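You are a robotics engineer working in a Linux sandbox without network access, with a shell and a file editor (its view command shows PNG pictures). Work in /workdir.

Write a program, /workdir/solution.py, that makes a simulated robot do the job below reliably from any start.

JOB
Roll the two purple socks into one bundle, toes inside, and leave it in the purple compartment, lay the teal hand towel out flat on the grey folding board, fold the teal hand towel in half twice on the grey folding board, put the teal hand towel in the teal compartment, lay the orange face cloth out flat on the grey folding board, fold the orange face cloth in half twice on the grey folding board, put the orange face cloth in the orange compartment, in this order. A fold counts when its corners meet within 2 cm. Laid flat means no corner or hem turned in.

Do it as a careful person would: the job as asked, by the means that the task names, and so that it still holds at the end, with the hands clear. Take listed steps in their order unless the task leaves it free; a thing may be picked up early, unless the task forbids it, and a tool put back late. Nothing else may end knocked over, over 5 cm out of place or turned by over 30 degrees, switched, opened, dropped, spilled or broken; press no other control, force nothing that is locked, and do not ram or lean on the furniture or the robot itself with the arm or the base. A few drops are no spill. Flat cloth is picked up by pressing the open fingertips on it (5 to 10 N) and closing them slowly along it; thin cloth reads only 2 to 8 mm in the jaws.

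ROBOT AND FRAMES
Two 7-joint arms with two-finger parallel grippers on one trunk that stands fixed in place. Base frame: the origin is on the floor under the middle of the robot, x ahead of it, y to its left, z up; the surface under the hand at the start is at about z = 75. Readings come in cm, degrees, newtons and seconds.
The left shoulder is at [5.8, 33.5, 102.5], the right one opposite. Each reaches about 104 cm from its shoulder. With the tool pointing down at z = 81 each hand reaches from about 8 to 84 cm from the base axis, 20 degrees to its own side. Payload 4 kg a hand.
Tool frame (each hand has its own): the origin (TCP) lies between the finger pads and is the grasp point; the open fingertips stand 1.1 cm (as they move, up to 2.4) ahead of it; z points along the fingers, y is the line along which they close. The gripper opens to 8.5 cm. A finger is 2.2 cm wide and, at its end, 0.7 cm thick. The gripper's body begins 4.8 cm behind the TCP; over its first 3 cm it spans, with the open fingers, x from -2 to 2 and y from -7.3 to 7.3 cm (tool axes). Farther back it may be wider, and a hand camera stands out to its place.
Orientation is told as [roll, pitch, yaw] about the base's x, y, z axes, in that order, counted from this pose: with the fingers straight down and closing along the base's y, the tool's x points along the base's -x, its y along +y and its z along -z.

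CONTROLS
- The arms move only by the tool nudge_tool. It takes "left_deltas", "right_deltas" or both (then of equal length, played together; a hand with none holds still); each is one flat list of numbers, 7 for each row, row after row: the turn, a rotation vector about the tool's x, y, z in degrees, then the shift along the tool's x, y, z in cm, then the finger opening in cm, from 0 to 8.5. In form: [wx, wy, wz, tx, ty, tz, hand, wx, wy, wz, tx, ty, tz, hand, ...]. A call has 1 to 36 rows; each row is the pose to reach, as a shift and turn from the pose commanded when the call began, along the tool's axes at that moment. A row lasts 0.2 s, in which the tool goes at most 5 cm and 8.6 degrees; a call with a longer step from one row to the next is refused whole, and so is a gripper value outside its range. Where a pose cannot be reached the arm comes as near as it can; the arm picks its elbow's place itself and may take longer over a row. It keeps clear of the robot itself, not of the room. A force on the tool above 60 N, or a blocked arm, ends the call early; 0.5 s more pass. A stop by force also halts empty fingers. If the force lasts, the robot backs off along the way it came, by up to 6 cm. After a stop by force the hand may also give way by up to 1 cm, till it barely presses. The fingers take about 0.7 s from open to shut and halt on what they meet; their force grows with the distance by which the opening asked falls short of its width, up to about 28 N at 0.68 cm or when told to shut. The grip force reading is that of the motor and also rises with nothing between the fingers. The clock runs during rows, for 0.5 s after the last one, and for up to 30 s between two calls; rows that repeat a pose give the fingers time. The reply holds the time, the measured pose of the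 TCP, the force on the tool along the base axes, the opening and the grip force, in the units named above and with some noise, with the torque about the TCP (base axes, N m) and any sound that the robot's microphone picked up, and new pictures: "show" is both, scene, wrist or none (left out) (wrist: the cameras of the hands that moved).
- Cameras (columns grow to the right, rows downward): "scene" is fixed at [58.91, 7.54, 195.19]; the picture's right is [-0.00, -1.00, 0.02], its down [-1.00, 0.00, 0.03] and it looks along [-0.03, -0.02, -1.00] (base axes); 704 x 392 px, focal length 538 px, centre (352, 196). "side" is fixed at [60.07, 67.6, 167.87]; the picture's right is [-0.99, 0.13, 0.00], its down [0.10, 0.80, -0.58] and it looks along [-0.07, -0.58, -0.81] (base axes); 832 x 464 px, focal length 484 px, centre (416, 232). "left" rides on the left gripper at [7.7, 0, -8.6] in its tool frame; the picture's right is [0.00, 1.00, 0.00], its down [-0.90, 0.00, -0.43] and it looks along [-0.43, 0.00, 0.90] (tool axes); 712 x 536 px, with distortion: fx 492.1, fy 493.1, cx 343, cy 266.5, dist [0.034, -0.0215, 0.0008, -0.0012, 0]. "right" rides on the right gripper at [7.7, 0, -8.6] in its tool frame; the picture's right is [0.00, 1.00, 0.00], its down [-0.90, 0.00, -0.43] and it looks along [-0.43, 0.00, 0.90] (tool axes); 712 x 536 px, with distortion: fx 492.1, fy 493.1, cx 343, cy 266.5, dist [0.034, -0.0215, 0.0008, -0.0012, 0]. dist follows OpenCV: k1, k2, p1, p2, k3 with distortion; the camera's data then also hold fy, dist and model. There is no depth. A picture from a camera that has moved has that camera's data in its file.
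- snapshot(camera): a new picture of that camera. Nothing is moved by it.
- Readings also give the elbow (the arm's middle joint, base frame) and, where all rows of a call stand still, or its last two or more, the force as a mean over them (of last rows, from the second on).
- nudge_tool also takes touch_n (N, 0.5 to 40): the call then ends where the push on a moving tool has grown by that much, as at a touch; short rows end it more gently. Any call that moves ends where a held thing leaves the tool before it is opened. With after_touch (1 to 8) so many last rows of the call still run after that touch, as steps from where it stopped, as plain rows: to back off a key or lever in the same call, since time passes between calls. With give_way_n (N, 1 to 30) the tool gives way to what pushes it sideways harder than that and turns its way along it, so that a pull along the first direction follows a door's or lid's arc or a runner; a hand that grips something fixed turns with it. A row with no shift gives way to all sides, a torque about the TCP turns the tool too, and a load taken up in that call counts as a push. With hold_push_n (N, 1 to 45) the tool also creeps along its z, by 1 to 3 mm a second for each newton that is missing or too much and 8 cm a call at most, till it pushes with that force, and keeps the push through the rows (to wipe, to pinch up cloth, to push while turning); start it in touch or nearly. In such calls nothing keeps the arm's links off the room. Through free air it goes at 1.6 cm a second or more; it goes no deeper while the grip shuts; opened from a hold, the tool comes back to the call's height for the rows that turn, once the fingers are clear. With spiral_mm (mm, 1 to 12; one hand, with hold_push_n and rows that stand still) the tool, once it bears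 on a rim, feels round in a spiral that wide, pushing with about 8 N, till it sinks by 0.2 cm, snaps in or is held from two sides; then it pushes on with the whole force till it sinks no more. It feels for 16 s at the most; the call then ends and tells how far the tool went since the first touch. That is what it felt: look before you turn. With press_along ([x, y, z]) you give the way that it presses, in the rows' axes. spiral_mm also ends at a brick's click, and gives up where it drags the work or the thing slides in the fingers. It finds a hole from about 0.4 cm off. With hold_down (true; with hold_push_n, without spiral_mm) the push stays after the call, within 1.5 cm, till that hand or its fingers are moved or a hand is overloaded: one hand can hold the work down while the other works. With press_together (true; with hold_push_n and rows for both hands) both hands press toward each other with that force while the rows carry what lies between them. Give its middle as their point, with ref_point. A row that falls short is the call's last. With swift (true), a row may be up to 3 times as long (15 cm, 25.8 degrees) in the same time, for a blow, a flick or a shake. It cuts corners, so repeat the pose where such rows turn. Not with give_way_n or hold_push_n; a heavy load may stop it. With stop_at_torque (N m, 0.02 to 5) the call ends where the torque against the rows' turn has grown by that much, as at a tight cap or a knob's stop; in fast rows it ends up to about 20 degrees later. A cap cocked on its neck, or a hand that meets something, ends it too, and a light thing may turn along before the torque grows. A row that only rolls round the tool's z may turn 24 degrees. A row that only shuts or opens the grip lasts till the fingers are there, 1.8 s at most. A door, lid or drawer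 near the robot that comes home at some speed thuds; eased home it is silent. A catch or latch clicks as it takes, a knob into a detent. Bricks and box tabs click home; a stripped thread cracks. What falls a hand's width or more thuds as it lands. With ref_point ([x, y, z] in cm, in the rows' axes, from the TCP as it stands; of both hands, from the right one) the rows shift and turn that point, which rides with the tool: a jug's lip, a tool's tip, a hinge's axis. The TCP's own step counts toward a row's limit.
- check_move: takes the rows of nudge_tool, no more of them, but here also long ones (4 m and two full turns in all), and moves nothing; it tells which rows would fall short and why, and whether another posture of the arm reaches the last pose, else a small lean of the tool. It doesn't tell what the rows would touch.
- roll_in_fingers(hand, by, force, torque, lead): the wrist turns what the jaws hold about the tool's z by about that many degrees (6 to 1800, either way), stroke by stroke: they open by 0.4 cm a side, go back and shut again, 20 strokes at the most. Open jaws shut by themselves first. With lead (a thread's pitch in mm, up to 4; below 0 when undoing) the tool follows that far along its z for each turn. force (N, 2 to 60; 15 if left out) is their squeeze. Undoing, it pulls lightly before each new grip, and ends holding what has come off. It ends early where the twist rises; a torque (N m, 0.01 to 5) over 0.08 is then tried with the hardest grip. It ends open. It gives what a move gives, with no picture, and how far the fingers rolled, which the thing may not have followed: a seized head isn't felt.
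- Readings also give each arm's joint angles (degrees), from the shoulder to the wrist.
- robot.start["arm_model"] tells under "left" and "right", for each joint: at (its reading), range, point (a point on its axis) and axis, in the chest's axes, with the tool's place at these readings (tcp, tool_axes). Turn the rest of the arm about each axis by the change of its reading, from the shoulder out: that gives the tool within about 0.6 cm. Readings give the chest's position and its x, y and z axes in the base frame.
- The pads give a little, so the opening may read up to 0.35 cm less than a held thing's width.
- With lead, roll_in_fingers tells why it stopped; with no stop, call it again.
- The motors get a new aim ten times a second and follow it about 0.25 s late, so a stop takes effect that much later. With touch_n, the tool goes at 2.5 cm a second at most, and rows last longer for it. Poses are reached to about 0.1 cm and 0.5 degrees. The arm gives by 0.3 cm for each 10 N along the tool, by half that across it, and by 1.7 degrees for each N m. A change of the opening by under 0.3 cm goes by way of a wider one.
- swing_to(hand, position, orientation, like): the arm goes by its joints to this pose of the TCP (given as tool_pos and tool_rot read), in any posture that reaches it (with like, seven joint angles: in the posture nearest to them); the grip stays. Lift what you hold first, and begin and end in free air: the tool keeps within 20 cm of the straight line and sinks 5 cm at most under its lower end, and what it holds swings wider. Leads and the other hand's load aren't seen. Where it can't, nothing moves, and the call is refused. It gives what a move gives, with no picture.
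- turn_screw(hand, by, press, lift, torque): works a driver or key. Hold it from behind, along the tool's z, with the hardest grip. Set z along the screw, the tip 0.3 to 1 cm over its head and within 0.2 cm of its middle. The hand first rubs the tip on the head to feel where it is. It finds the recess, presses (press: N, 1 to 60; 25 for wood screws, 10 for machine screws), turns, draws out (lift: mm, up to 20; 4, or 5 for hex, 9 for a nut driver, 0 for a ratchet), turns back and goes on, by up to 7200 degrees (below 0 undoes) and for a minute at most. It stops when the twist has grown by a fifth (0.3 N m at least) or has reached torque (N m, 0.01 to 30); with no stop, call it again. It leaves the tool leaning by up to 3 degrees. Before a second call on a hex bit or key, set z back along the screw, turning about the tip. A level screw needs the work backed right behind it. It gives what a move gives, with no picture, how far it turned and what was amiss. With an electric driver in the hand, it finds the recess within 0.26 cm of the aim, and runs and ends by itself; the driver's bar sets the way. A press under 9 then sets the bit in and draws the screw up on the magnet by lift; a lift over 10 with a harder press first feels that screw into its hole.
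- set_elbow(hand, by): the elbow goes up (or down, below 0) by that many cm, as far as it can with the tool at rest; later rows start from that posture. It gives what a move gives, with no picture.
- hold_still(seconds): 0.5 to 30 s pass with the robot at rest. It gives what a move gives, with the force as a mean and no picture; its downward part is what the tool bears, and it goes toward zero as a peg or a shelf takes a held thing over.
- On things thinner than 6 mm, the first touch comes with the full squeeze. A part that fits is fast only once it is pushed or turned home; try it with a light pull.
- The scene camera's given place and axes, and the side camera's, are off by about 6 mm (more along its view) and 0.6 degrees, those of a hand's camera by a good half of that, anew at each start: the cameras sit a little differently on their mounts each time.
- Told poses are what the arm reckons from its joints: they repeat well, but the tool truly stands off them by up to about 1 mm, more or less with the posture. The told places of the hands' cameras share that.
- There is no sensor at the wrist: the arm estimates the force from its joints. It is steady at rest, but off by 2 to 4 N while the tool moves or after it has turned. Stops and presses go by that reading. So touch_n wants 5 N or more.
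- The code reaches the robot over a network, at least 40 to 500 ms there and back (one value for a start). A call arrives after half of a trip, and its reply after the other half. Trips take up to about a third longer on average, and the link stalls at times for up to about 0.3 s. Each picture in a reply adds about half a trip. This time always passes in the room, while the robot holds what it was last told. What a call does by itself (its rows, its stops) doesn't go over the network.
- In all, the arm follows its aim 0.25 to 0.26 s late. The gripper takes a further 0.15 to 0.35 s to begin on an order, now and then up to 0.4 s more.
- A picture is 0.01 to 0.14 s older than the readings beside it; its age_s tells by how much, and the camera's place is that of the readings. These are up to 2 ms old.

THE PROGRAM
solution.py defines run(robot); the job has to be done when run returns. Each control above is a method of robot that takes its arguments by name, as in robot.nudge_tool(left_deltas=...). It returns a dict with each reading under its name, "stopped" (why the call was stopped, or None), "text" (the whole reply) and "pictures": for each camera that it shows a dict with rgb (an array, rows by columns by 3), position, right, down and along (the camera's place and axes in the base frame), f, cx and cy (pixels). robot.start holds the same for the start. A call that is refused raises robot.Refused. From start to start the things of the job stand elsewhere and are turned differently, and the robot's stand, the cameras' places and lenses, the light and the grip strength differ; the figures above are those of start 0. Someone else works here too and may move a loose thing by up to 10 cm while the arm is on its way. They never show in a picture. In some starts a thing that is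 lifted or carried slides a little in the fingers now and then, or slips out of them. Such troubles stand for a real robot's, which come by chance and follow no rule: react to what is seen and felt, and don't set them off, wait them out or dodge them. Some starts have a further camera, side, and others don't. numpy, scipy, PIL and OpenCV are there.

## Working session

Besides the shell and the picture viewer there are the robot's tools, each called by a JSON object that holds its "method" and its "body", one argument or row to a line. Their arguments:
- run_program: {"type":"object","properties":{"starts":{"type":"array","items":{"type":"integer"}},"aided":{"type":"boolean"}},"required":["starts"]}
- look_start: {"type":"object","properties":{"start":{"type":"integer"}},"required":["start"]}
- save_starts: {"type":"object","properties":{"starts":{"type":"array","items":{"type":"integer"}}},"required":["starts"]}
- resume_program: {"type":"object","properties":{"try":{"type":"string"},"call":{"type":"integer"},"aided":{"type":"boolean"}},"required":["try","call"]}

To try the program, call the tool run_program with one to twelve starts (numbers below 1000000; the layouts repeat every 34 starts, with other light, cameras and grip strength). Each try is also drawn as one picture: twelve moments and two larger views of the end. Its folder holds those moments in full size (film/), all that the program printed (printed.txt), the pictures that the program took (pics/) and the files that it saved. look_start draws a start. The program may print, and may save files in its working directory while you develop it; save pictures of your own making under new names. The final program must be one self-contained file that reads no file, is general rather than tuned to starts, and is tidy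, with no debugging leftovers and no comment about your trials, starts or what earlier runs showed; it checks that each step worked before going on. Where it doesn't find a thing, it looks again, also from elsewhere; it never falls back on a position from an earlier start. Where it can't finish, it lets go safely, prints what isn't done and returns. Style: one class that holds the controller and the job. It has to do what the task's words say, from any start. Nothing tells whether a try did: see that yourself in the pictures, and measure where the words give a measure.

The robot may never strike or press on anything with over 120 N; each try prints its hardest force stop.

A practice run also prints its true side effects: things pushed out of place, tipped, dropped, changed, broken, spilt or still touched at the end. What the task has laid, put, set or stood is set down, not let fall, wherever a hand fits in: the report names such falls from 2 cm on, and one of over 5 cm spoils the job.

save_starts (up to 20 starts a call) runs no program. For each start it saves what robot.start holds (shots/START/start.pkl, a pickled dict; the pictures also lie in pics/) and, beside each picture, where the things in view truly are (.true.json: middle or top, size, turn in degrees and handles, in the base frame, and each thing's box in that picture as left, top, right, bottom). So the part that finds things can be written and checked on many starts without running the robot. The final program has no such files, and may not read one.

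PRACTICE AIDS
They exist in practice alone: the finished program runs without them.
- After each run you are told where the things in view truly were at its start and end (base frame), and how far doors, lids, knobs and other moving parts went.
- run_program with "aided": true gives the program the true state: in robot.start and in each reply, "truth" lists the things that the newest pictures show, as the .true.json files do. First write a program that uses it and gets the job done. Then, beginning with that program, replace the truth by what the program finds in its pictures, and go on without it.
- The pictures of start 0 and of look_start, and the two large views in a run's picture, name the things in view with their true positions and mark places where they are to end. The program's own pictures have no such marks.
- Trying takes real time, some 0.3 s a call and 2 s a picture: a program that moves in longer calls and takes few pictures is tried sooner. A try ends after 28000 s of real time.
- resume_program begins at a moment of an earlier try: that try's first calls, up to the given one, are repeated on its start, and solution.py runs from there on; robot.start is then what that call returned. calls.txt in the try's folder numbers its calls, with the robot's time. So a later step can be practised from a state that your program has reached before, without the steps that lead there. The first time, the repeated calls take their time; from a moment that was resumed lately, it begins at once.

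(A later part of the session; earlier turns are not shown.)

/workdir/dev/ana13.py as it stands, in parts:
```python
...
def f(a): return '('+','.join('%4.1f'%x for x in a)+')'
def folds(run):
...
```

{"method": "run_program", "body": {
  "starts": [122,124,125,126,127,128,129,130,131,132,133,136],
  "aided": true
}}

```text
start 122: the program ran to its end; ended at 1029 s after 363 calls; force stops 0; side effects: none; picture: runs/040_start122/film.png
truly, at the start (base frame, cm): purple compartment top [58.9, -50.0, 75.5], turned -90.0 degrees; purple sock middle [64.7, 1.7, 76.5], its own corners (two of the hem, then the upper outer ends) [[51.5, -12.2, 76.8], [72.6, -2.5, 76.3], [73.6, 19.9, 76.4], [65.5, 19.9, 76.7]], the middle of its top edge [62.6, 0.3, 76.4], 100% lying open; purple sock middle [77.5, -4.3, 76.5], its own corners (two of the hem, then the upper outer ends) [[64.3, -18.2, 76.8], [85.4, -8.5, 76.3], [86.4, 13.9, 76.4], [78.3, 13.9, 76.7]], the middle of its top edge [75.4, -5.7, 76.4], 100% lying open; teal hand towel middle [75.4, 34.2, 77.1], its own corners [[63.1, 42.4, 76.2], [67.2, 24.8, 75.7], [82.1, 25.8, 79.9], [83.1, 44.0, 77.6]], 36% lying open; grey folding board top [68.5, -1.2, 76.2], turned -90.0 degrees; teal compartment top [76.1, -41.5, 75.5], turned -90.0 degrees; orange face cloth middle [56.9, 32.7, 77.0], its own corners [[61.1, 41.0, 81.5], [50.2, 41.3, 76.6], [52.3, 27.2, 80.9], [62.8, 24.4, 75.7]], 44% lying open; orange compartment top [58.9, -34.3, 75.5], turned -90.0 degrees; grey folding board middle [68.5, -1.2, 75.6], turned -90.0 degrees; wooden linen sorter middle [67.5, -41.5, 76.6], turned -90.0 degrees; cream wash tray middle [66.9, 33.7, 76.7], turned -85.0 degrees
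truly, at the end (base frame, cm): purple compartment top [58.9, -49.9, 75.5], turned -90.0 degrees; purple sock middle [67.1, 64.6, 78.9], its own corners (two of the hem, then the upper outer ends) [[63.4, 58.9, 75.1], [68.1, 69.0, 76.5], [62.2, 72.5, 79.9], [61.6, 65.9, 80.3]], the middle of its top edge [68.0, 62.1, 80.3], 41% lying open; purple sock middle [54.4, -72.5, 77.2], its own corners (two of the hem, then the upper outer ends) [[44.5, -70.8, 74.6], [54.2, -79.5, 78.2], [59.5, -67.3, 77.7], [55.0, -70.1, 76.9]], the middle of its top edge [53.5, -73.4, 78.6], 49% lying open; teal hand towel middle [76.3, -42.8, 76.9], its own corners [[70.8, -51.4, 77.8], [71.9, -53.5, 76.9], [70.6, -52.0, 76.6], [70.1, -51.5, 76.2]], 27% lying open; grey folding board top [68.5, -1.2, 76.2], turned -90.0 degrees; teal compartment top [76.1, -41.5, 75.5], turned -90.0 degrees; orange face cloth middle [57.2, 32.7, 76.9], its own corners [[64.0, 41.3, 80.8], [50.2, 41.3, 76.5], [52.3, 27.1, 80.8], [62.8, 24.4, 75.6]], 49% lying open; orange compartment top [58.9, -34.2, 75.5], turned -90.0 degrees; cream wash tray middle [66.9, 33.7, 76.7], turned -85.0 degrees; wooden linen sorter middle [67.5, -41.5, 76.6], turned -90.0 degrees; purple end cap middle [73.0, -69.0, 77.4], turned -90.0 degrees; air diffuser middle [60.0, -69.0, 76.9], turned -90.0 degrees; bristle barrel middle [73.0, -78.0, 81.2], turned -90.0 degrees; mica sleeve middle [60.0, -78.0, 80.0], turned -90.0 degrees; folded grey t-shirt middle [57.1, 70.0, 78.1], turned -89.0 degrees; folded grey t-shirt middle [56.6, 69.4, 76.0], turned -91.0 degrees

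start 124: the program ran to its end; ended at 981 s after 324 calls; force stops 0; side effects: none; picture: runs/040_start124/film.png
truly, at the start (base frame, cm): purple compartment top [53.9, -45.0, 75.5], turned -90.0 degrees; purple sock middle [59.7, 6.7, 76.5], its own corners (two of the hem, then the upper outer ends) [[46.5, -7.2, 76.8], [67.6, 2.5, 76.3], [68.6, 24.9, 76.4], [60.5, 24.9, 76.7]], the middle of its top edge [57.6, 5.3, 76.4], 100% lying open; purple sock middle [72.5, 0.7, 76.5], its own corners (two of the hem, then the upper outer ends) [[59.3, -13.2, 76.8], [80.4, -3.5, 76.3], [81.4, 18.9, 76.4], [73.3, 18.9, 76.7]], the middle of its top edge [70.4, -0.7, 76.4], 100% lying open; teal hand towel middle [71.4, 37.8, 77.1], its own corners [[59.8, 46.8, 76.2], [62.6, 29.0, 75.7], [77.5, 28.9, 79.9], [79.9, 47.0, 77.6]], 35% lying open; grey folding board top [63.5, 3.8, 76.2], turned -90.0 degrees; teal compartment top [71.1, -36.5, 75.5], turned -90.0 degrees; orange face cloth middle [52.9, 37.7, 77.0], its own corners [[57.7, 45.6, 81.5], [46.8, 46.8, 76.6], [47.9, 32.5, 80.9], [58.1, 29.0, 75.7]], 45% lying open; orange compartment top [53.9, -29.3, 75.5], turned -90.0 degrees; cream wash tray middle [63.0, 37.9, 76.7], turned -90.0 degrees; grey folding board middle [63.5, 3.8, 75.6], turned -90.0 degrees; folded grey t-shirt middle [52.1, 75.0, 78.1], turned -89.0 degrees
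truly, at the end (base frame, cm): purple compartment top [53.9, -45.0, 75.5], turned -90.0 degrees; purple sock middle [64.4, 70.7, 78.3], its own corners (two of the hem, then the upper outer ends) [[58.2, 65.3, 77.2], [63.2, 72.6, 76.6], [60.6, 77.3, 79.7], [62.6, 72.1, 82.4]], the middle of its top edge [66.5, 67.4, 76.8], 42% lying open; purple sock middle [50.9, -66.3, 77.7], its own corners (two of the hem, then the upper outer ends) [[43.5, -60.0, 75.1], [51.3, -72.1, 81.4], [57.2, -63.1, 76.4], [52.7, -59.7, 76.5]], the middle of its top edge [51.9, -67.5, 79.1], 47% lying open; teal hand towel middle [71.2, -38.5, 76.9], its own corners [[64.9, -47.5, 75.9], [66.0, -48.6, 76.7], [66.0, -48.7, 77.3], [65.9, -47.9, 77.8]], 27% lying open; grey folding board top [63.5, 3.8, 76.2], turned -90.0 degrees; teal compartment top [71.1, -36.5, 75.5], turned -90.0 degrees; orange face cloth middle [53.3, 37.6, 76.9], its own corners [[60.8, 45.8, 80.7], [46.8, 46.8, 76.5], [47.9, 32.5, 80.8], [60.1, 29.0, 75.7]], 51% lying open; orange compartment top [53.9, -29.3, 75.5], turned -90.0 degrees; cream wash tray middle [63.0, 37.9, 76.7], turned -90.0 degrees; purple end cap middle [68.0, -64.0, 77.4], turned -90.0 degrees; wooden linen sorter middle [62.5, -36.5, 76.6], turned -90.0 degrees; air diffuser middle [55.0, -64.0, 76.9], turned -90.0 degrees; bristle barrel middle [68.0, -73.0, 81.2], turned -90.0 degrees; mica sleeve middle [55.0, -73.0, 80.0], turned -90.0 degrees; folded grey t-shirt middle [52.1, 75.0, 78.1], turned -89.0 degrees; folded grey t-shirt middle [51.6, 74.4, 76.0], turned -91.0 degrees

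start 125: the program ran to its end; ended at 1087 s after 340 calls; force stops 0; side effects: none; picture: runs/040_start125/film.png
truly, at the start (base frame, cm): purple compartment top [43.9, -50.0, 75.5], turned -90.0 degrees; purple sock middle [49.7, 1.7, 76.5], its own corners (two of the hem, then the upper outer ends) [[36.5, -12.2, 76.8], [57.6, -2.5, 76.3], [58.6, 19.9, 76.4], [50.5, 19.9, 76.7]], the middle of its top edge [47.6, 0.3, 76.4], 100% lying open; purple sock middle [62.5, -4.3, 76.5], its own corners (two of the hem, then the upper outer ends) [[49.3, -18.2, 76.8], [70.4, -8.5, 76.3], [71.4, 13.9, 76.4], [63.3, 13.9, 76.7]], the middle of its top edge [60.4, -5.7, 76.4], 100% lying open; teal hand towel middle [59.9, 33.2, 77.1], its own corners [[48.1, 42.1, 76.2], [51.3, 24.3, 75.7], [66.2, 24.5, 79.9], [68.2, 42.6, 77.6]], 36% lying open; grey folding board top [53.5, -1.2, 76.2], turned -90.0 degrees; teal compartment top [61.1, -41.5, 75.5], turned -90.0 degrees; orange face cloth middle [41.4, 32.8, 77.0], its own corners [[46.1, 40.8, 81.5], [35.1, 41.7, 76.6], [36.5, 27.5, 80.9], [46.8, 24.2, 75.7]], 44% lying open; orange compartment top [43.9, -34.3, 75.5], turned -90.0 degrees; grey folding board middle [53.5, -1.2, 75.6], turned -90.0 degrees; cream wash tray middle [51.5, 33.2, 76.7], turned -88.0 degrees; wooden linen sorter middle [52.5, -41.5, 76.6], turned -90.0 degrees
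truly, at the end (base frame, cm): purple compartment top [43.9, -49.9, 75.5], turned -90.0 degrees; purple sock middle [53.1, 64.0, 78.5], its own corners (two of the hem, then the upper outer ends) [[49.4, 59.5, 76.1], [54.1, 68.1, 75.1], [53.1, 73.7, 79.5], [50.0, 68.9, 81.7]], the middle of its top edge [52.7, 60.1, 78.9], 45% lying open; purple sock middle [42.5, -71.2, 77.6], its own corners (two of the hem, then the upper outer ends) [[31.3, -70.5, 75.3], [47.8, -77.7, 79.2], [44.4, -67.5, 77.6], [38.8, -66.5, 76.5]], the middle of its top edge [45.8, -69.1, 79.7], 47% lying open; teal hand towel middle [50.7, -1.6, 76.5], its own corners [[61.5, -22.5, 76.5], [37.5, -20.0, 77.7], [39.1, 18.4, 76.5], [64.0, 17.3, 76.5]], 100% lying open; grey folding board top [53.5, -1.2, 76.2], turned -90.0 degrees; teal compartment top [61.1, -41.5, 75.5], turned -90.0 degrees; orange face cloth middle [41.7, 32.8, 76.9], its own corners [[48.7, 41.1, 81.0], [35.1, 41.7, 76.5], [36.5, 27.4, 80.9], [46.8, 24.2, 75.7]], 49% lying open; orange compartment top [43.9, -34.2, 75.5], turned -90.0 degrees; cream wash tray middle [51.5, 33.2, 76.7], turned -88.0 degrees; wooden linen sorter middle [52.5, -41.5, 76.6], turned -90.0 degrees; grey folding board middle [53.5, -1.2, 75.6], turned -90.0 degrees

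start 126: the program ran to its end; ended at 1015 s after 350 calls; force stops 0; side effects: face cloth is still touched; picture: runs/040_start126/film.png
truly, at the start (base frame, cm): purple compartment top [48.9, -50.0, 75.5], turned -90.0 degrees; purple sock middle [54.7, 1.7, 76.5], its own corners (two of the hem, then the upper outer ends) [[41.5, -12.2, 76.8], [62.6, -2.5, 76.3], [63.6, 19.9, 76.4], [55.5, 19.9, 76.7]], the middle of its top edge [52.6, 0.3, 76.4], 100% lying open; purple sock middle [67.5, -4.3, 76.5], its own corners (two of the hem, then the upper outer ends) [[54.3, -18.2, 76.8], [75.4, -8.5, 76.3], [76.4, 13.9, 76.4], [68.3, 13.9, 76.7]], the middle of its top edge [65.4, -5.7, 76.4], 100% lying open; teal hand towel middle [68.2, 34.8, 77.1], its own corners [[56.6, 44.0, 76.2], [59.2, 26.2, 75.7], [74.1, 25.9, 79.9], [76.7, 43.9, 77.6]], 35% lying open; grey folding board top [58.5, -1.2, 76.2], turned -90.0 degrees; teal compartment top [66.1, -41.5, 75.5], turned -90.0 degrees; orange face cloth middle [49.6, 35.0, 77.0], its own corners [[54.6, 42.8, 81.5], [43.7, 44.2, 76.6], [44.5, 29.9, 80.9], [54.8, 26.2, 75.7]], 45% lying open; orange compartment top [48.9, -34.3, 75.5], turned -90.0 degrees; cream wash tray middle [59.7, 35.1, 76.7], turned -90.0 degrees; grey folding board middle [58.5, -1.2, 75.6], turned -90.0 degrees; wooden linen sorter middle [57.5, -41.5, 76.6], turned -90.0 degrees
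truly, at the end (base frame, cm): purple compartment top [48.9, -49.9, 75.5], turned -90.0 degrees; purple sock middle [55.9, 65.6, 79.9], its own corners (two of the hem, then the upper outer ends) [[50.7, 59.5, 77.8], [60.9, 70.4, 75.9], [51.1, 73.9, 79.3], [49.4, 67.0, 79.7]], the middle of its top edge [60.1, 62.1, 78.1], 42% lying open; purple sock middle [44.0, -72.6, 77.1], its own corners (two of the hem, then the upper outer ends) [[33.6, -70.6, 73.6], [41.0, -77.3, 78.9], [51.8, -67.4, 76.7], [46.3, -66.9, 77.0]], the middle of its top edge [44.7, -71.8, 79.1], 53% lying open; teal hand towel middle [68.1, 34.8, 77.1], its own corners [[54.9, 43.0, 75.7], [59.2, 26.2, 75.6], [74.1, 25.9, 79.9], [76.7, 43.9, 77.5]], 36% lying open; grey folding board top [58.5, -1.2, 76.2], turned -90.0 degrees; teal compartment top [66.1, -41.5, 75.5], turned -90.0 degrees; orange face cloth middle [63.1, -2.9, 101.5], its own corners [[63.9, -10.3, 85.7], [60.4, -9.7, 104.7], [61.2, 9.3, 102.7], [60.7, -5.9, 100.6]], 17% lying open; grey folding board middle [58.5, -1.2, 75.6], turned -90.0 degrees; cream wash tray middle [59.7, 35.1, 76.7], turned -90.0 degrees

start 127: the program ran to its end; ended at 1015 s after 352 calls; force stops 0; side effects: none; picture: runs/040_start127/film.png
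truly, at the start (base frame, cm): purple compartment top [53.9, -50.0, 75.5], turned -90.0 degrees; purple sock middle [59.7, 1.7, 76.5], its own corners (two of the hem, then the upper outer ends) [[46.5, -12.2, 76.8], [67.6, -2.5, 76.3], [68.6, 19.9, 76.4], [60.5, 19.9, 76.7]], the middle of its top edge [57.6, 0.3, 76.4], 100% lying open; purple sock middle [72.5, -4.3, 76.5], its own corners (two of the hem, then the upper outer ends) [[59.3, -18.2, 76.8], [80.4, -8.5, 76.3], [81.4, 13.9, 76.4], [73.3, 13.9, 76.7]], the middle of its top edge [70.4, -5.7, 76.4], 100% lying open; teal hand towel middle [69.9, 33.9, 77.1], its own corners [[58.3, 43.0, 76.2], [61.1, 25.2, 75.7], [76.0, 25.0, 79.9], [78.4, 43.1, 77.6]], 36% lying open; grey folding board top [63.5, -1.2, 76.2], turned -90.0 degrees; teal compartment top [71.1, -41.5, 75.5], turned -90.0 degrees; orange face cloth middle [51.4, 33.9, 77.0], its own corners [[56.3, 41.8, 81.5], [45.4, 43.0, 76.6], [46.4, 28.7, 80.9], [56.6, 25.2, 75.7]], 44% lying open; orange compartment top [53.9, -34.3, 75.5], turned -90.0 degrees; grey folding board middle [63.5, -1.2, 75.6], turned -90.0 degrees; cream wash tray middle [61.5, 34.1, 76.7], turned -90.0 degrees
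truly, at the end (base frame, cm): purple compartment top [53.9, -50.0, 75.5], turned -90.0 degrees; purple sock middle [61.8, 63.7, 79.0], its own corners (two of the hem, then the upper outer ends) [[59.2, 59.3, 75.6], [65.0, 68.1, 76.3], [59.5, 72.0, 80.6], [56.5, 66.4, 80.5]], the middle of its top edge [61.2, 60.5, 80.2], 40% lying open; purple sock middle [50.8, -71.6, 77.7], its own corners (two of the hem, then the upper outer ends) [[42.3, -67.8, 75.4], [50.9, -78.6, 78.6], [56.2, -67.0, 76.5], [50.3, -68.1, 76.4]], the middle of its top edge [51.3, -71.7, 80.1], 44% lying open; teal hand towel middle [60.3, -0.6, 76.5], its own corners [[72.3, -21.4, 76.5], [48.3, -19.5, 77.7], [48.2, 19.3, 76.8], [71.9, 18.4, 77.4]], 97% lying open; grey folding board top [63.5, -1.2, 76.2], turned -90.0 degrees; teal compartment top [71.1, -41.5, 75.5], turned -90.0 degrees; orange face cloth middle [51.6, 33.6, 76.9], its own corners [[59.0, 41.9, 80.8], [45.3, 42.8, 76.5], [46.2, 28.6, 80.7], [56.8, 24.9, 75.7]], 51% lying open; orange compartment top [53.9, -34.3, 75.5], turned -90.0 degrees; cream wash tray middle [61.4, 33.8, 76.7], turned -90.0 degrees; wooden linen sorter middle [62.5, -41.5, 76.6], turned -90.0 degrees; grey folding board middle [63.5, -1.2, 75.6], turned -90.0 degrees

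start 128: the program ran to its end; ended at 1168 s after 377 calls; force stops 0; side effects: none; picture: runs/040_start128/film.png
truly, at the start (base frame, cm): purple compartment top [53.9, -50.0, 75.5], turned -90.0 degrees; purple sock middle [59.7, 1.7, 76.5], its own corners (two of the hem, then the upper outer ends) [[46.5, -12.2, 76.8], [67.6, -2.5, 76.3], [68.6, 19.9, 76.4], [60.5, 19.9, 76.7]], the middle of its top edge [57.6, 0.3, 76.4], 100% lying open; purple sock middle [72.5, -4.3, 76.5], its own corners (two of the hem, then the upper outer ends) [[59.3, -18.2, 76.8], [80.4, -8.5, 76.3], [81.4, 13.9, 76.4], [73.3, 13.9, 76.7]], the middle of its top edge [70.4, -5.7, 76.4], 100% lying open; teal hand towel middle [71.5, 33.2, 77.1], its own corners [[60.6, 43.2, 76.2], [62.0, 25.2, 75.7], [76.8, 23.9, 79.9], [80.7, 41.7, 77.6]], 36% lying open; grey folding board top [63.5, -1.2, 76.2], turned -90.0 degrees; teal compartment top [71.1, -41.5, 75.5], turned -90.0 degrees; orange face cloth middle [53.0, 34.7, 77.0], its own corners [[58.5, 42.2, 81.5], [47.7, 44.2, 76.6], [47.6, 29.9, 80.9], [57.5, 25.6, 75.7]], 45% lying open; orange compartment top [53.9, -34.3, 75.5], turned -90.0 degrees; cream wash tray middle [63.1, 34.1, 76.7], turned -94.0 degrees; grey folding board middle [63.5, -1.2, 75.6], turned -90.0 degrees; wooden linen sorter middle [62.5, -41.5, 76.6], turned -90.0 degrees
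truly, at the end (base frame, cm): purple compartment top [53.9, -49.9, 75.5], turned -90.0 degrees; purple sock middle [63.6, 64.2, 78.2], its own corners (two of the hem, then the upper outer ends) [[58.1, 59.6, 76.1], [63.2, 68.3, 76.5], [58.5, 71.2, 80.4], [58.0, 65.2, 80.7]], the middle of its top edge [64.4, 63.5, 77.5], 41% lying open; purple sock middle [48.7, -72.6, 77.1], its own corners (two of the hem, then the upper outer ends) [[38.4, -72.5, 73.7], [47.9, -78.6, 78.3], [55.8, -67.4, 77.7], [49.9, -68.7, 77.1]], the middle of its top edge [47.0, -72.2, 78.4], 48% lying open; teal hand towel middle [70.5, -43.6, 77.0], its own corners [[65.4, -52.0, 75.9], [64.2, -52.5, 76.7], [64.5, -53.9, 77.2], [63.6, -52.3, 77.7]], 28% lying open; grey folding board top [63.6, -1.4, 76.2], turned -90.0 degrees; teal compartment top [71.1, -41.5, 75.5], turned -90.0 degrees; orange face cloth middle [53.4, 34.5, 76.9], its own corners [[61.8, 42.5, 80.6], [47.7, 44.2, 76.5], [47.6, 29.9, 80.8], [59.1, 25.5, 75.7]], 52% lying open; orange compartment top [53.9, -34.2, 75.5], turned -90.0 degrees; cream wash tray middle [63.1, 34.1, 76.7], turned -94.0 degrees; wooden linen sorter middle [62.5, -41.5, 76.6], turned -90.0 degrees; purple end cap middle [68.0, -69.0, 77.4], turned -90.0 degrees; air diffuser middle [55.0, -69.0, 76.9], turned -90.0 degrees; bristle barrel middle [68.0, -78.0, 81.2], turned -90.0 degrees; folded grey t-shirt middle [52.1, 70.0, 78.1], turned -89.0 degrees; folded grey t-shirt middle [51.6, 69.4, 76.0], turned -91.0 degrees

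start 129: the program ran to its end; ended at 55 s after 13 calls; force stops 0; side effects: none; picture: runs/040_start129/film.png
truly, at the start (base frame, cm): purple compartment top [53.9, -45.0, 75.5], turned -90.0 degrees; purple sock middle [59.7, 6.7, 76.5], its own corners (two of the hem, then the upper outer ends) [[46.5, -7.2, 76.8], [67.6, 2.5, 76.3], [68.6, 24.9, 76.4], [60.5, 24.9, 76.7]], the middle of its top edge [57.6, 5.3, 76.4], 100% lying open; purple sock middle [72.5, 0.7, 76.5], its own corners (two of the hem, then the upper outer ends) [[59.3, -13.2, 76.8], [80.4, -3.5, 76.3], [81.4, 18.9, 76.4], [73.3, 18.9, 76.7]], the middle of its top edge [70.4, -0.7, 76.4], 100% lying open; teal hand towel middle [72.1, 37.2, 77.1], its own corners [[60.4, 46.3, 76.2], [63.3, 28.4, 75.7], [78.2, 28.4, 79.9], [80.5, 46.5, 77.6]], 36% lying open; grey folding board top [63.5, 3.8, 76.2], turned -90.0 degrees; teal compartment top [71.1, -36.5, 75.5], turned -90.0 degrees; orange face cloth middle [53.6, 37.1, 77.0], its own corners [[58.4, 45.0, 81.5], [47.5, 46.2, 76.6], [48.6, 31.9, 80.9], [58.9, 28.4, 75.7]], 44% lying open; orange compartment top [53.9, -29.3, 75.5], turned -90.0 degrees; cream wash tray middle [63.7, 37.4, 76.7], turned -89.0 degrees; grey folding board middle [63.5, 3.8, 75.6], turned -90.0 degrees; folded grey t-shirt middle [52.1, 75.0, 78.1], turned -89.0 degrees; folded grey t-shirt middle [51.6, 74.4, 76.0], turned -91.0 degrees
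truly, at the end (base frame, cm): purple compartment top [53.9, -45.0, 75.5], turned -90.0 degrees; purple sock middle [59.7, 6.7, 76.5], its own corners (two of the hem, then the upper outer ends) [[46.5, -7.2, 76.8], [67.6, 2.5, 76.3], [68.6, 24.9, 76.4], [60.5, 24.9, 76.7]], the middle of its top edge [57.6, 5.3, 76.4], 100% lying open; purple sock middle [72.5, 0.7, 76.5], its own corners (two of the hem, then the upper outer ends) [[59.3, -13.2, 76.8], [80.4, -3.5, 76.3], [81.4, 18.9, 76.4], [73.3, 18.9, 76.7]], the middle of its top edge [70.4, -0.7, 76.4], 100% lying open; teal hand towel middle [72.1, 37.2, 77.1], its own corners [[60.4, 46.3, 76.2], [63.3, 28.4, 75.7], [78.2, 28.4, 79.9], [80.5, 46.5, 77.6]], 36% lying open; grey folding board top [63.5, 3.8, 76.2], turned -90.0 degrees; teal compartment top [71.1, -36.5, 75.5], turned -90.0 degrees; orange face cloth middle [53.6, 37.1, 77.0], its own corners [[58.4, 45.0, 81.5], [47.5, 46.2, 76.6], [48.6, 31.9, 80.9], [58.9, 28.4, 75.7]], 44% lying open; orange compartment top [53.9, -29.3, 75.5], turned -90.0 degrees; grey folding board middle [63.5, 3.8, 75.6], turned -90.0 degrees; cream wash tray middle [63.7, 37.4, 76.7], turned -89.0 degrees; wooden linen sorter middle [62.5, -36.5, 76.6], turned -90.0 degrees

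start 130: the program ran to its end; ended at 1053 s after 308 calls; force stops 0; side effects: none; picture: runs/040_start130/film.png
truly, at the start (base frame, cm): purple compartment top [48.9, -45.0, 75.5], turned -90.0 degrees; purple sock middle [54.0, 6.8, 76.5], its own corners (two of the hem, then the upper outer ends) [[41.0, -7.3, 76.8], [61.9, 2.8, 76.3], [62.5, 25.2, 76.4], [54.4, 25.0, 76.7]], the middle of its top edge [51.9, 5.4, 76.4], 100% lying open; purple sock middle [66.9, 1.1, 76.5], its own corners (two of the hem, then the upper outer ends) [[53.9, -13.1, 76.8], [74.8, -3.0, 76.3], [75.4, 19.4, 76.4], [67.3, 19.3, 76.7]], the middle of its top edge [64.8, -0.4, 76.4], 100% lying open; teal hand towel middle [66.9, 39.7, 77.1], its own corners [[55.0, 48.4, 76.2], [58.4, 30.6, 75.7], [73.3, 31.0, 79.9], [75.1, 49.1, 77.6]], 36% lying open; grey folding board top [57.8, 4.0, 76.2], turned -89.0 degrees; teal compartment top [66.1, -36.5, 75.5], turned -90.0 degrees; orange face cloth middle [48.4, 39.0, 77.0], its own corners [[53.0, 47.1, 81.5], [42.1, 47.9, 76.6], [43.5, 33.7, 80.9], [53.9, 30.5, 75.7]], 44% lying open; orange compartment top [48.9, -29.3, 75.5], turned -90.0 degrees; cream wash tray middle [58.5, 39.6, 76.7], turned -88.0 degrees; grey folding board middle [57.8, 4.0, 75.6], turned -89.0 degrees; wooden linen sorter middle [57.5, -36.5, 76.6], turned -90.0 degrees
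truly, at the end (base frame, cm): purple compartment top [48.9, -44.9, 75.5], turned -90.0 degrees; purple sock middle [54.6, 70.1, 80.4], its own corners (two of the hem, then the upper outer ends) [[50.3, 65.4, 77.3], [56.0, 72.7, 79.3], [48.8, 76.6, 79.8], [48.6, 70.6, 80.4]], the middle of its top edge [57.2, 67.5, 80.4], 44% lying open; purple sock middle [48.0, -66.8, 77.5], its own corners (two of the hem, then the upper outer ends) [[36.9, -63.2, 75.2], [53.4, -73.0, 80.5], [52.8, -62.7, 76.4], [49.9, -59.6, 76.9]], the middle of its top edge [49.4, -67.6, 78.3], 48% lying open; teal hand towel middle [66.3, -38.0, 77.0], its own corners [[60.3, -48.0, 76.5], [59.9, -47.0, 76.9], [62.4, -46.4, 75.9], [60.8, -47.8, 75.9]], 26% lying open; grey folding board top [57.8, 4.0, 76.2], turned -89.0 degrees; teal compartment top [66.1, -36.5, 75.5], turned -90.0 degrees; orange face cloth middle [48.8, 39.0, 76.9], its own corners [[55.4, 47.3, 81.0], [42.1, 47.9, 76.5], [43.6, 33.6, 80.9], [56.0, 30.6, 75.7]], 50% lying open; orange compartment top [48.9, -29.2, 75.5], turned -90.0 degrees; cream wash tray middle [58.5, 39.6, 76.7], turned -88.0 degrees; purple end cap middle [63.0, -64.0, 77.4], turned -90.0 degrees; wooden linen sorter middle [57.5, -36.5, 76.6], turned -90.0 degrees; bristle barrel middle [63.0, -73.0, 81.2], turned -90.0 degrees; air diffuser middle [50.0, -64.0, 76.9], turned -90.0 degrees; mica sleeve middle [50.0, -73.1, 80.0], turned -90.0 degrees; folded grey t-shirt middle [47.1, 75.0, 78.1], turned -89.0 degrees; folded grey t-shirt middle [46.6, 74.4, 76.0], turned -91.0 degrees

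start 131: the program ran to its end; ended at 1073 s after 352 calls; force stops 0; side effects: face cloth is still touched; picture: runs/040_start131/film.png
truly, at the start (base frame, cm): purple compartment top [48.9, -50.0, 75.5], turned -90.0 degrees; purple sock middle [54.7, 1.7, 76.5], its own corners (two of the hem, then the upper outer ends) [[41.5, -12.2, 76.8], [62.6, -2.5, 76.3], [63.6, 19.9, 76.4], [55.5, 19.9, 76.7]], the middle of its top edge [52.6, 0.3, 76.4], 100% lying open; purple sock middle [67.5, -4.3, 76.5], its own corners (two of the hem, then the upper outer ends) [[54.3, -18.2, 76.8], [75.4, -8.5, 76.3], [76.4, 13.9, 76.4], [68.3, 13.9, 76.7]], the middle of its top edge [65.4, -5.7, 76.4], 100% lying open; teal hand towel middle [65.5, 33.2, 77.1], its own corners [[53.8, 42.2, 76.2], [56.7, 24.3, 75.7], [71.6, 24.4, 79.9], [73.8, 42.5, 77.6]], 36% lying open; grey folding board top [58.5, -1.2, 76.2], turned -90.0 degrees; teal compartment top [66.1, -41.5, 75.5], turned -90.0 degrees; orange face cloth middle [46.9, 33.0, 77.0], its own corners [[51.7, 40.9, 81.5], [40.8, 42.0, 76.6], [42.0, 27.7, 80.9], [52.3, 24.3, 75.7]], 45% lying open; orange compartment top [48.9, -34.3, 75.5], turned -90.0 degrees; grey folding board middle [58.5, -1.2, 75.6], turned -90.0 degrees; cream wash tray middle [57.0, 33.3, 76.7], turned -89.0 degrees; wooden linen sorter middle [57.5, -41.5, 76.6], turned -90.0 degrees
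truly, at the end (base frame, cm): purple compartment top [48.9, -49.9, 75.5], turned -90.0 degrees; purple sock middle [56.2, 66.2, 80.6], its own corners (two of the hem, then the upper outer ends) [[53.7, 60.7, 78.5], [57.2, 68.2, 79.3], [50.3, 71.4, 79.5], [50.9, 66.8, 81.3]], the middle of its top edge [57.4, 63.6, 82.7], 38% lying open; purple sock middle [45.7, -71.5, 77.7], its own corners (two of the hem, then the upper outer ends) [[35.8, -67.1, 75.1], [43.4, -76.6, 77.2], [51.8, -69.3, 76.9], [47.9, -66.0, 76.5]], the middle of its top edge [47.0, -70.7, 80.2], 47% lying open; teal hand towel middle [65.4, 33.1, 77.1], its own corners [[51.2, 40.4, 75.9], [56.7, 24.3, 75.6], [71.6, 24.4, 79.9], [73.8, 42.5, 77.5]], 37% lying open; grey folding board top [58.4, -1.2, 76.2], turned -90.0 degrees; teal compartment top [66.1, -41.5, 75.5], turned -90.0 degrees; orange face cloth middle [50.6, 0.3, 77.1], its own corners [[57.3, -12.4, 76.7], [53.7, -12.1, 77.0], [52.8, 11.1, 76.5], [56.9, 12.5, 76.5]], 50% lying open; orange compartment top [48.9, -34.2, 75.5], turned -90.0 degrees; grey folding board middle [58.4, -1.2, 75.6], turned -90.0 degrees; cream wash tray middle [57.0, 33.3, 76.7], turned -89.0 degrees; wooden linen sorter middle [57.5, -41.5, 76.6], turned -90.0 degrees

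start 132: the program ran to its end; ended at 1048 s after 345 calls; force stops 0; side effects: face cloth is still touched; picture: runs/040_start132/film.png
truly, at the start (base frame, cm): purple compartment top [48.9, -50.0, 75.5], turned -90.0 degrees; purple sock middle [54.7, 1.7, 76.5], its own corners (two of the hem, then the upper outer ends) [[41.5, -12.2, 76.8], [62.6, -2.5, 76.3], [63.6, 19.9, 76.4], [55.5, 19.9, 76.7]], the middle of its top edge [52.6, 0.3, 76.4], 100% lying open; purple sock middle [67.5, -4.3, 76.5], its own corners (two of the hem, then the upper outer ends) [[54.3, -18.2, 76.8], [75.4, -8.5, 76.3], [76.4, 13.9, 76.4], [68.3, 13.9, 76.7]], the middle of its top edge [65.4, -5.7, 76.4], 100% lying open; teal hand towel middle [67.1, 34.4, 77.1], its own corners [[55.6, 43.6, 76.2], [58.2, 25.7, 75.7], [73.2, 25.5, 79.9], [75.7, 43.6, 77.6]], 36% lying open; grey folding board top [58.5, -1.2, 76.2], turned -90.0 degrees; teal compartment top [66.1, -41.5, 75.5], turned -90.0 degrees; orange face cloth middle [48.6, 34.5, 77.0], its own corners [[53.5, 42.4, 81.5], [42.6, 43.7, 76.6], [43.5, 29.4, 80.9], [53.8, 25.8, 75.7]], 44% lying open; orange compartment top [48.9, -34.3, 75.5], turned -90.0 degrees; cream wash tray middle [58.7, 34.7, 76.7], turned -90.0 degrees; grey folding board middle [58.5, -1.2, 75.6], turned -90.0 degrees; folded grey t-shirt middle [47.1, 70.0, 78.1], turned -89.0 degrees; folded grey t-shirt middle [46.6, 69.4, 76.0], turned -91.0 degrees
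truly, at the end (base frame, cm): purple compartment top [48.9, -49.9, 75.5], turned -90.0 degrees; purple sock middle [59.8, 66.0, 77.2], its own corners (two of the hem, then the upper outer ends) [[54.7, 54.8, 77.1], [58.7, 68.8, 75.9], [51.6, 72.2, 80.0], [52.9, 65.9, 80.0]], the middle of its top edge [65.5, 65.0, 75.6], 61% lying open; purple sock middle [46.1, -71.1, 78.1], its own corners (two of the hem, then the upper outer ends) [[39.2, -66.8, 75.1], [45.6, -76.1, 81.0], [52.2, -68.2, 76.6], [47.9, -66.8, 76.7]], the middle of its top edge [47.7, -70.9, 79.1], 35% lying open; teal hand towel middle [67.1, 34.4, 77.1], its own corners [[53.7, 42.5, 75.8], [58.2, 25.7, 75.6], [73.1, 25.5, 79.9], [75.7, 43.6, 77.5]], 37% lying open; grey folding board top [58.5, -1.2, 76.2], turned -90.0 degrees; teal compartment top [66.1, -41.5, 75.5], turned -90.0 degrees; orange face cloth middle [54.9, -6.3, 77.3], its own corners [[54.2, 0.5, 77.3], [49.7, -17.1, 77.2], [55.6, 0.3, 77.6], [52.8, 4.2, 76.5]], 36% lying open; orange compartment top [48.9, -34.2, 75.5], turned -90.0 degrees; grey folding board middle [58.5, -1.2, 75.6], turned -90.0 degrees; wooden linen sorter middle [57.5, -41.5, 76.6], turned -90.0 degrees; cream wash tray middle [58.7, 34.7, 76.7], turned -90.0 degrees

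start 133: the program ran to its end; ended at 1041 s after 281 calls; force stops 0; side effects: none; picture: runs/040_start133/film.png
truly, at the start (base frame, cm): purple compartment top [48.9, -50.0, 75.5], turned -90.0 degrees; purple sock middle [54.7, 1.7, 76.5], its own corners (two of the hem, then the upper outer ends) [[41.5, -12.2, 76.8], [62.6, -2.5, 76.3], [63.6, 19.9, 76.4], [55.5, 19.9, 76.7]], the middle of its top edge [52.6, 0.3, 76.4], 100% lying open; purple sock middle [67.5, -4.3, 76.5], its own corners (two of the hem, then the upper outer ends) [[54.3, -18.2, 76.8], [75.4, -8.5, 76.3], [76.4, 13.9, 76.4], [68.3, 13.9, 76.7]], the middle of its top edge [65.4, -5.7, 76.4], 100% lying open; teal hand towel middle [64.8, 34.6, 77.1], its own corners [[52.7, 43.1, 76.2], [56.4, 25.4, 75.7], [71.3, 26.1, 79.9], [72.7, 44.3, 77.6]], 36% lying open; grey folding board top [58.5, -1.2, 76.2], turned -90.0 degrees; teal compartment top [66.1, -41.5, 75.5], turned -90.0 degrees; orange face cloth middle [46.3, 33.6, 77.0], its own corners [[50.7, 41.7, 81.5], [39.8, 42.3, 76.6], [41.6, 28.1, 80.9], [52.0, 25.2, 75.7]], 44% lying open; orange compartment top [48.9, -34.3, 75.5], turned -90.0 degrees; cream wash tray middle [56.4, 34.4, 76.7], turned -87.0 degrees; grey folding board middle [58.5, -1.2, 75.6], turned -90.0 degrees; wooden linen sorter middle [57.5, -41.5, 76.6], turned -90.0 degrees
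truly, at the end (base frame, cm): purple compartment top [48.9, -50.0, 75.5], turned -90.0 degrees; purple sock middle [56.3, 66.4, 80.2], its own corners (two of the hem, then the upper outer ends) [[54.7, 59.7, 77.0], [58.8, 68.6, 77.5], [49.6, 73.8, 79.5], [48.9, 67.0, 80.0]], the middle of its top edge [57.5, 65.9, 81.3], 44% lying open; purple sock middle [45.9, -70.9, 77.8], its own corners (two of the hem, then the upper outer ends) [[36.3, -69.2, 75.2], [43.4, -75.3, 79.9], [51.9, -69.2, 77.2], [47.8, -66.6, 77.1]], the middle of its top edge [47.8, -69.1, 79.9], 40% lying open; teal hand towel middle [53.9, -1.5, 76.5], its own corners [[43.0, 19.9, 76.6], [67.0, 17.7, 77.0], [64.4, -22.1, 76.7], [40.1, -18.9, 78.0]], 100% lying open; grey folding board top [58.5, -1.2, 76.2], turned -90.0 degrees; teal compartment top [66.1, -41.5, 75.5], turned -90.0 degrees; orange face cloth middle [46.6, 33.6, 76.9], its own corners [[53.7, 41.6, 80.6], [39.8, 42.3, 76.5], [41.5, 28.1, 80.8], [52.0, 25.2, 75.6]], 49% lying open; orange compartment top [48.9, -34.3, 75.5], turned -90.0 degrees; cream wash tray middle [56.4, 34.4, 76.7], turned -87.0 degrees; wooden linen sorter middle [57.5, -41.5, 76.6], turned -90.0 degrees; grey folding board middle [58.5, -1.2, 75.6], turned -90.0 degrees

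start 136: the program ran to its end; ended at 1027 s after 344 calls; force stops 0; side effects: none; picture: runs/040_start136/film.png
truly, at the start (base frame, cm): purple compartment top [58.9, -45.0, 75.5], turned -90.0 degrees; purple sock middle [64.7, 6.7, 76.5], its own corners (two of the hem, then the upper outer ends) [[51.5, -7.2, 76.8], [72.6, 2.5, 76.3], [73.6, 24.9, 76.4], [65.5, 24.9, 76.7]], the middle of its top edge [62.6, 5.3, 76.4], 100% lying open; purple sock middle [77.5, 0.7, 76.5], its own corners (two of the hem, then the upper outer ends) [[64.3, -13.2, 76.8], [85.4, -3.5, 76.3], [86.4, 18.9, 76.4], [78.3, 18.9, 76.7]], the middle of its top edge [75.4, -0.7, 76.4], 100% lying open; teal hand towel middle [74.8, 38.4, 77.1], its own corners [[63.5, 48.0, 76.2], [65.6, 30.1, 75.7], [80.5, 29.3, 79.9], [83.6, 47.3, 77.6]], 36% lying open; grey folding board top [68.5, 3.8, 76.2], turned -90.0 degrees; teal compartment top [76.1, -36.5, 75.5], turned -90.0 degrees; orange face cloth middle [56.2, 39.2, 77.0], its own corners [[61.4, 46.9, 81.5], [50.6, 48.5, 76.6], [51.0, 34.2, 80.9], [61.1, 30.3, 75.7]], 44% lying open; orange compartment top [58.9, -29.3, 75.5], turned -90.0 degrees; cream wash tray middle [66.3, 39.0, 76.7], turned -92.0 degrees; grey folding board middle [68.5, 3.8, 75.6], turned -90.0 degrees; wooden linen sorter middle [67.5, -36.5, 76.6], turned -90.0 degrees; yellow t-shirt middle [32.7, 71.0, 77.2], its own corners (two of the hem, then the upper outer ends) [[27.6, 68.7, 75.3], [33.1, 71.6, 75.2], [35.9, 64.8, 75.1], [28.3, 82.5, 75.1]], the middle of its top edge [37.2, 74.5, 75.2], 22% lying open
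truly, at the end (base frame, cm): purple compartment top [58.9, -45.0, 75.5], turned -90.0 degrees; purple sock middle [69.1, 69.3, 77.7], its own corners (two of the hem, then the upper outer ends) [[62.8, 62.6, 76.3], [69.1, 72.3, 75.1], [62.5, 75.8, 79.5], [63.8, 70.4, 81.1]], the middle of its top edge [72.6, 67.2, 76.5], 46% lying open; purple sock middle [57.6, -65.8, 77.7], its own corners (two of the hem, then the upper outer ends) [[50.8, -59.9, 75.1], [60.8, -71.2, 79.7], [61.9, -63.5, 77.3], [57.3, -61.4, 77.1]], the middle of its top edge [59.2, -64.4, 79.5], 40% lying open; teal hand towel middle [75.9, -38.7, 76.9], its own corners [[70.2, -48.9, 76.5], [69.3, -47.5, 76.2], [69.9, -47.4, 78.1], [70.0, -48.2, 77.4]], 27% lying open; grey folding board top [68.5, 3.8, 76.2], turned -90.0 degrees; teal compartment top [76.1, -36.5, 75.5], turned -90.0 degrees; orange face cloth middle [56.6, 39.1, 76.9], its own corners [[64.3, 46.8, 80.7], [50.6, 48.5, 76.5], [51.0, 34.2, 80.8], [61.3, 30.3, 75.6]], 50% lying open; orange compartment top [58.9, -29.3, 75.5], turned -90.0 degrees; cream wash tray middle [66.3, 39.0, 76.7], turned -92.0 degrees; wooden linen sorter middle [67.5, -36.5, 76.6], turned -90.0 degrees; purple end cap middle [73.0, -64.0, 77.4], turned -90.0 degrees; air diffuser middle [60.0, -64.0, 76.9], turned -90.0 degrees; mica sleeve middle [60.0, -73.0, 80.0], turned -90.0 degrees; folded grey t-shirt middle [57.1, 75.0, 78.1], turned -89.0 degrees; folded grey t-shirt middle [56.6, 74.4, 76.0], turned -91.0 degrees
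```

```bash
cd /workdir/dev; tail -22 ../runs/040_start129/log.txt | cut -c1-220; cat > ana31.py <<'E'
from ana13 import *
import itertools
def gap(c): return np.linalg.norm(c[:,None,:2]-c[None,:,:2],axis=-1).max()
def rel(c): return (c[1:]-c[0])[:,:2].ravel()
rows=[]
for d,name,E in folds(sys.argv[1]):
    P=[r for r in E if r['tag']=='packet']; S=[r for r in E if r['tag']=='stowed']; pin=[r for r in E if r['tag']=='pinched' and r['stage']=='stow']
    T=lambda r:r['c'][[1,2,3,0]]; e=lambda r:'%.1f'%gap(np.array(r['est'])) if r['est'] else 'non'
    s=name+' '+E[-1]['P']['stow'][0]+' '+' '.join('%.1f/%s'%(gap(T(r)),e(r)) for r in P if r['stage']=='f2') if E[-1]['P'] else name
    if S:
        dd=rel(T(S[0]))-rel(T(P[-1])); s+=' | o%.2f'%pin[-1]['opening']['right']+' b'+f(rel(T(P[-1])))+' d'+f(dd)+' | '+' '.join('%.1f/%s'%(gap(T(r)),e(r)) for r in S)
        rows.append((name[2],E[-1]['P']['stow'][0],dd))
    print(s)
for c,m in itertools.product('to','mc'):
    D=np.array([r[2] for r in rows if r[:2]==(c,m)])
    if len(D): print(c,m,len(D),f(D.mean(0)),f(D.std(0)))
E
python3 ana31.py 040; grep -c UNWIND ../runs/040*/log.txt | tr '\n' ' ' | sed 's/..\/runs\/040_start//g'
```

```text
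[ 32.3   51 #7] UNWIND left
[ 34.5   54 #8]  . nudge  5 l [-17.   18.1  27. ] F [2 2 1] o8.53 j 69,35,85,91,-35,86,17
[ 40.7   62 #9]  . swing hand,position,orientation,like 0 l [-17.  18.  27.] F [1 3 1] o8.53 j -2,19,-30,88,10,75,-29
[ 40.7   62 #9] UNWIND right
[ 42.5   65 #10]  . nudge  5 r [-17. -18.  27.] F [ 1 -3 -2] o8.53 j 70,35,84,89,-35,86,14
[ 48.6   72 #11]  . swing hand,position,orientation,like 0 r [-17. -18.  27.] F [ 1 -4 -2] o8.53 j 0,20,-29,87,10,75,-31
[ 50.6   78 #12]  . nudge show 6 l [-1.  17.  19.2] F [0 4 0] o8.53 j 3,43,-24,63,16,76,-25 6 r [ -1.  -17.1  19.1] F [ 2 -3 -2] o8.53 j 5,44,-23,61,16,77,-27
[ 54.9   87 #13]  . nudge swift,show 13 l [-12.   16.9  19. ] F [ 0 -4 -2] o8.53 j -19,45,-69,87,43,77,105 13 r [-12. -17.  19.] F [-1 -2  1] o8.53 j -15,44,-67,86,42,77,104
[ 54.9   87 #13] Traceback (most recent call last):
  File "solution.py", line 1412, in run
    s.survey(); s.find_sorter()
    ~~~~~~~~^^
  File "solution.py", line 1385, in survey
    super().survey()
    ~~~~~~~~~~~~~~^^
  File "solution.py", line 508, in survey
    self.calibrate()
    ~~~~~~~~~~~~~~^^
  File "solution.py", line 593, in calibrate
    raise GaveUp('the edges of the folding board were not found')
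<run_path>.GaveUp: the edges of the folding board were not found

22t008 m 1.5/1.6 1.7/1.7 0.7/1.1 | o1.58 b(-0.3,-0.3, 0.2,-0.6, 0.4,-0.2) d( 0.8,-1.4, 1.1,-2.2, 0.9,-2.4) | 3.1/1.6
22t046 c 1.8/1.9 | o1.30 b( 0.2,-0.3, 0.1,-1.2, 0.7, 0.5) d(-0.2,-0.2,-0.4, 0.0,-0.9,-0.4) | 1.3/1.8 1.4/1.7
22t073 m 3.5/3.6 2.7/2.6 | o1.44 b( 0.2,-1.0, 0.9,-2.5,-0.2,-0.2) d( 0.0, 0.2,-0.1, 0.3,-0.9,-0.1) | 2.7/2.2 2.6/1.9 2.9/2.0 2.7/2.0
24t008 c 2.3/2.8 2.9/2.3 1.9/1.8 1.7/1.9 | o0.84 b( 0.6,-0.8, 0.5,-1.6, 0.5,-0.2) d(-0.9,-1.5,-1.3,-1.7,-2.3,-2.2) | 3.4/1.7
24t039 m 2.4/2.3 1.9/2.0 | o1.48 b(-1.2,-0.3,-1.7,-0.2, 0.0, 0.7) d( 0.5,-0.5, 0.1,-0.5,-0.5,-0.1) | 1.7/2.7 2.0/2.5
24t075 m 0.7/1.3 1.0/1.3 | o1.36 b( 0.6, 0.0, 0.8,-0.1, 0.7, 0.7) d( 0.5,-1.1, 0.3,-1.1, 0.3,-1.1) | 1.6/1.6
25t012 c 1.5/2.2 1.2/1.5 1.0/1.4 | o1.03 b( 0.6,-0.5, 0.2,-0.7, 0.6, 0.2) d(-1.5,-1.6,-2.4,-2.0,-3.5,-2.0) | 3.5/1.3
25t045 m 1.4/1.7 | o1.61 b( 0.3,-0.7, 0.8,-1.0, 1.3, 0.3) d( 0.2,-0.1,-0.4, 0.3,-0.7, 0.3) | 1.4/1.2
25t076 m 
26o009 c 1.5/1.4 | o1.08 b(-0.2,-0.3,-0.7,-0.7,-0.2, 0.7) d( 0.1,-0.5, 0.0,-0.1,-0.6,-0.2) | 1.5/1.4
26o038 m 1.7/1.3 | o1.60 b( 0.2,-1.4,-0.2,-1.7, 0.1,-0.5) d( 1.3,-1.0, 0.9,-0.3, 0.3, 0.2) | 2.8/1.0
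26o066 c 1.5/1.9 1.6/1.5 | o1.15 b(-0.4, 0.0,-0.6,-0.7,-0.2, 0.8) d(-0.0,-0.4, 0.3, 0.1,-0.3,-0.1) | 1.3/1.5
27t008 m 1.6/1.8 1.5/1.3 | o1.40 b(-0.4,-0.3,-1.0,-0.6,-0.3, 0.7) d( 0.3,-0.5, 0.5,-0.5,-0.5,-0.4) | 1.4/1.4
27t034 c 1.0/1.2 1.2/1.3 | o1.12 b( 0.4,-0.3, 0.9,-0.7, 0.7, 0.5) d(-0.3,-0.1,-0.4,-0.1,-1.4,-0.8) | 1.3/1.5
27t068 m 1.3/1.8 1.5/1.4 0.9/1.1 | o1.40 b(-0.3, 0.2, 0.2,-0.5, 0.5, 0.0) d( 0.5,-0.9, 0.4,-0.4,-0.7, 0.2) | 1.4/1.6
27t095 m 
28t009 m 1.4/1.7 1.2/1.5 | o1.48 b(-0.5,-0.0,-0.1,-0.3, 0.1, 0.9) d( 0.5,-0.8, 0.3,-0.6,-0.5,-0.5) | 1.4/1.1
28t035 c 1.6/1.9 | o1.05 b( 0.6,-0.2, 0.1,-0.5, 0.5, 1.0) d(-0.7,-0.9,-1.4,-1.4,-1.9,-2.0) | 2.3/1.5
28t064 m 1.9/2.1 2.6/2.4 2.2/2.0 | o1.56 b( 0.4,-0.5, 0.3,-1.6,-0.1, 0.6) d( 0.1,-0.2, 0.1,-0.1, 0.1,-0.8) | 1.7/1.1
28t095 c 2.0/1.7 | o1.01 b(-0.3, 0.4, 0.1,-0.8,-0.5, 1.1) d(-0.9,-0.9,-1.0,-1.1,-1.3,-1.4) | 2.1/1.4
30t010 c 2.1/2.3 1.2/1.1 | o1.52 b( 0.8,-0.6,-0.2,-0.6, 0.3, 0.5) d(-0.7,-0.1,-0.8,-0.3,-2.0,-0.8) | 1.8/1.4 1.2/1.1
30t041 m 1.1/1.3 1.1/1.0 | o1.55 b( 0.3,-0.4, 0.3,-0.2, 1.0, 0.4) d(-0.1,-0.1,-0.3,-0.3,-0.9,-0.1) | 0.8/1.3
30t070 c 1.0/0.9 | o1.18 b(-0.5,-0.3,-0.5,-0.3,-0.4, 0.7) d(-1.1,-1.1,-1.6,-1.3,-2.1,-1.3) | 2.6/1.6
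31o009 c 1.9/1.9 1.7/1.6 | o1.12 b(-1.0,-0.4,-0.8,-1.2,-0.2, 0.4) d(-0.5,-0.5,-0.7, 0.2,-1.1, 0.2) | 1.8/1.7
31o038 m 1.4/1.7 | o1.32 b( 0.3,-0.3, 0.9,-0.7, 0.7, 0.7) d( 0.7,-1.4, 0.4,-0.4, 0.4,-0.5) | 2.0/1.7
31o066 c 1.4/1.4 | o1.12 b(-0.3, 0.0,-0.1,-1.3, 0.4, 0.0) d( 0.3,-0.6,-0.2, 0.1,-1.2, 0.4) | 1.7/1.6
32o009 m 3.2/3.0 2.6/2.9 3.9/3.6
32o030 c 1.5/1.5 | o1.12 b( 0.3,-0.5, 0.5,-0.8, 0.2, 0.7) d( 0.5, 0.0, 0.3, 0.3,-0.5, 0.3) | 1.9/1.9
32o056 m 1.6/2.1 1.5/1.6 | o1.48 b(-0.4, 0.0,-0.1,-0.4, 0.1, 1.1) d( 0.6,-1.1,-0.2, 0.3,-0.7, 0.3) | 2.6/2.6
33t012 m 1.9/1.9 | o1.23 b( 0.1,-0.2,-0.3,-1.6, 0.3, 0.2) d( 0.7,-1.3, 0.3,-0.9, 0.1,-1.3) | 2.5/1.9 2.0/1.5
33t040 c 1.2/1.1 1.4/1.1 | o1.23 b( 0.6,-0.7, 1.3,-0.4, 1.2, 0.3) d(-0.1,-0.4,-0.2,-0.3,-0.8,-0.3) | 1.3/1.8
33t070 c 
36t009 m 2.5/2.3 | o1.45 b( 0.1,-0.1, 0.0,-0.6, 1.3, 1.5) d( 0.9,-1.3, 1.0,-1.5, 0.5,-1.5) | 2.3/2.0
36t037 c 2.4/1.9 | o1.33 b( 2.0,-1.3, 1.6,-0.9, 1.1,-0.2) d(-0.8,-0.1,-0.9,-0.6,-1.2,-0.7) | 1.9/2.3
36t074 m 1.1/1.0 | o1.65 b( 0.4,-0.5, 0.5,-0.4, 0.8, 0.5) d( 0.5,-0.9, 0.2,-0.3,-0.2,-0.4) | 1.7/1.2
t m 13 ( 0.4,-0.7, 0.3,-0.6,-0.2,-0.6) ( 0.3, 0.5, 0.4, 0.7, 0.5, 0.7)
t c 10 (-0.7,-0.7,-1.0,-0.9,-1.7,-1.2) ( 0.4, 0.6, 0.6, 0.7, 0.8, 0.7)
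o m 3 ( 0.9,-1.2, 0.4,-0.1, 0.0, 0.0) ( 0.3, 0.2, 0.4, 0.3, 0.5, 0.4)
o c 5 ( 0.1,-0.4,-0.1, 0.1,-0.7, 0.1) ( 0.3, 0.2, 0.4, 0.1, 0.3, 0.2)
122/log.txt:15 124/log.txt:7 125/log.txt:5 126/log.txt:13 127/log.txt:13 128/log.txt:15 129/log.txt:2 130/log.txt:8 131/log.txt:10 132/log.txt:9 133/log.txt:5 136/log.txt:10 
```

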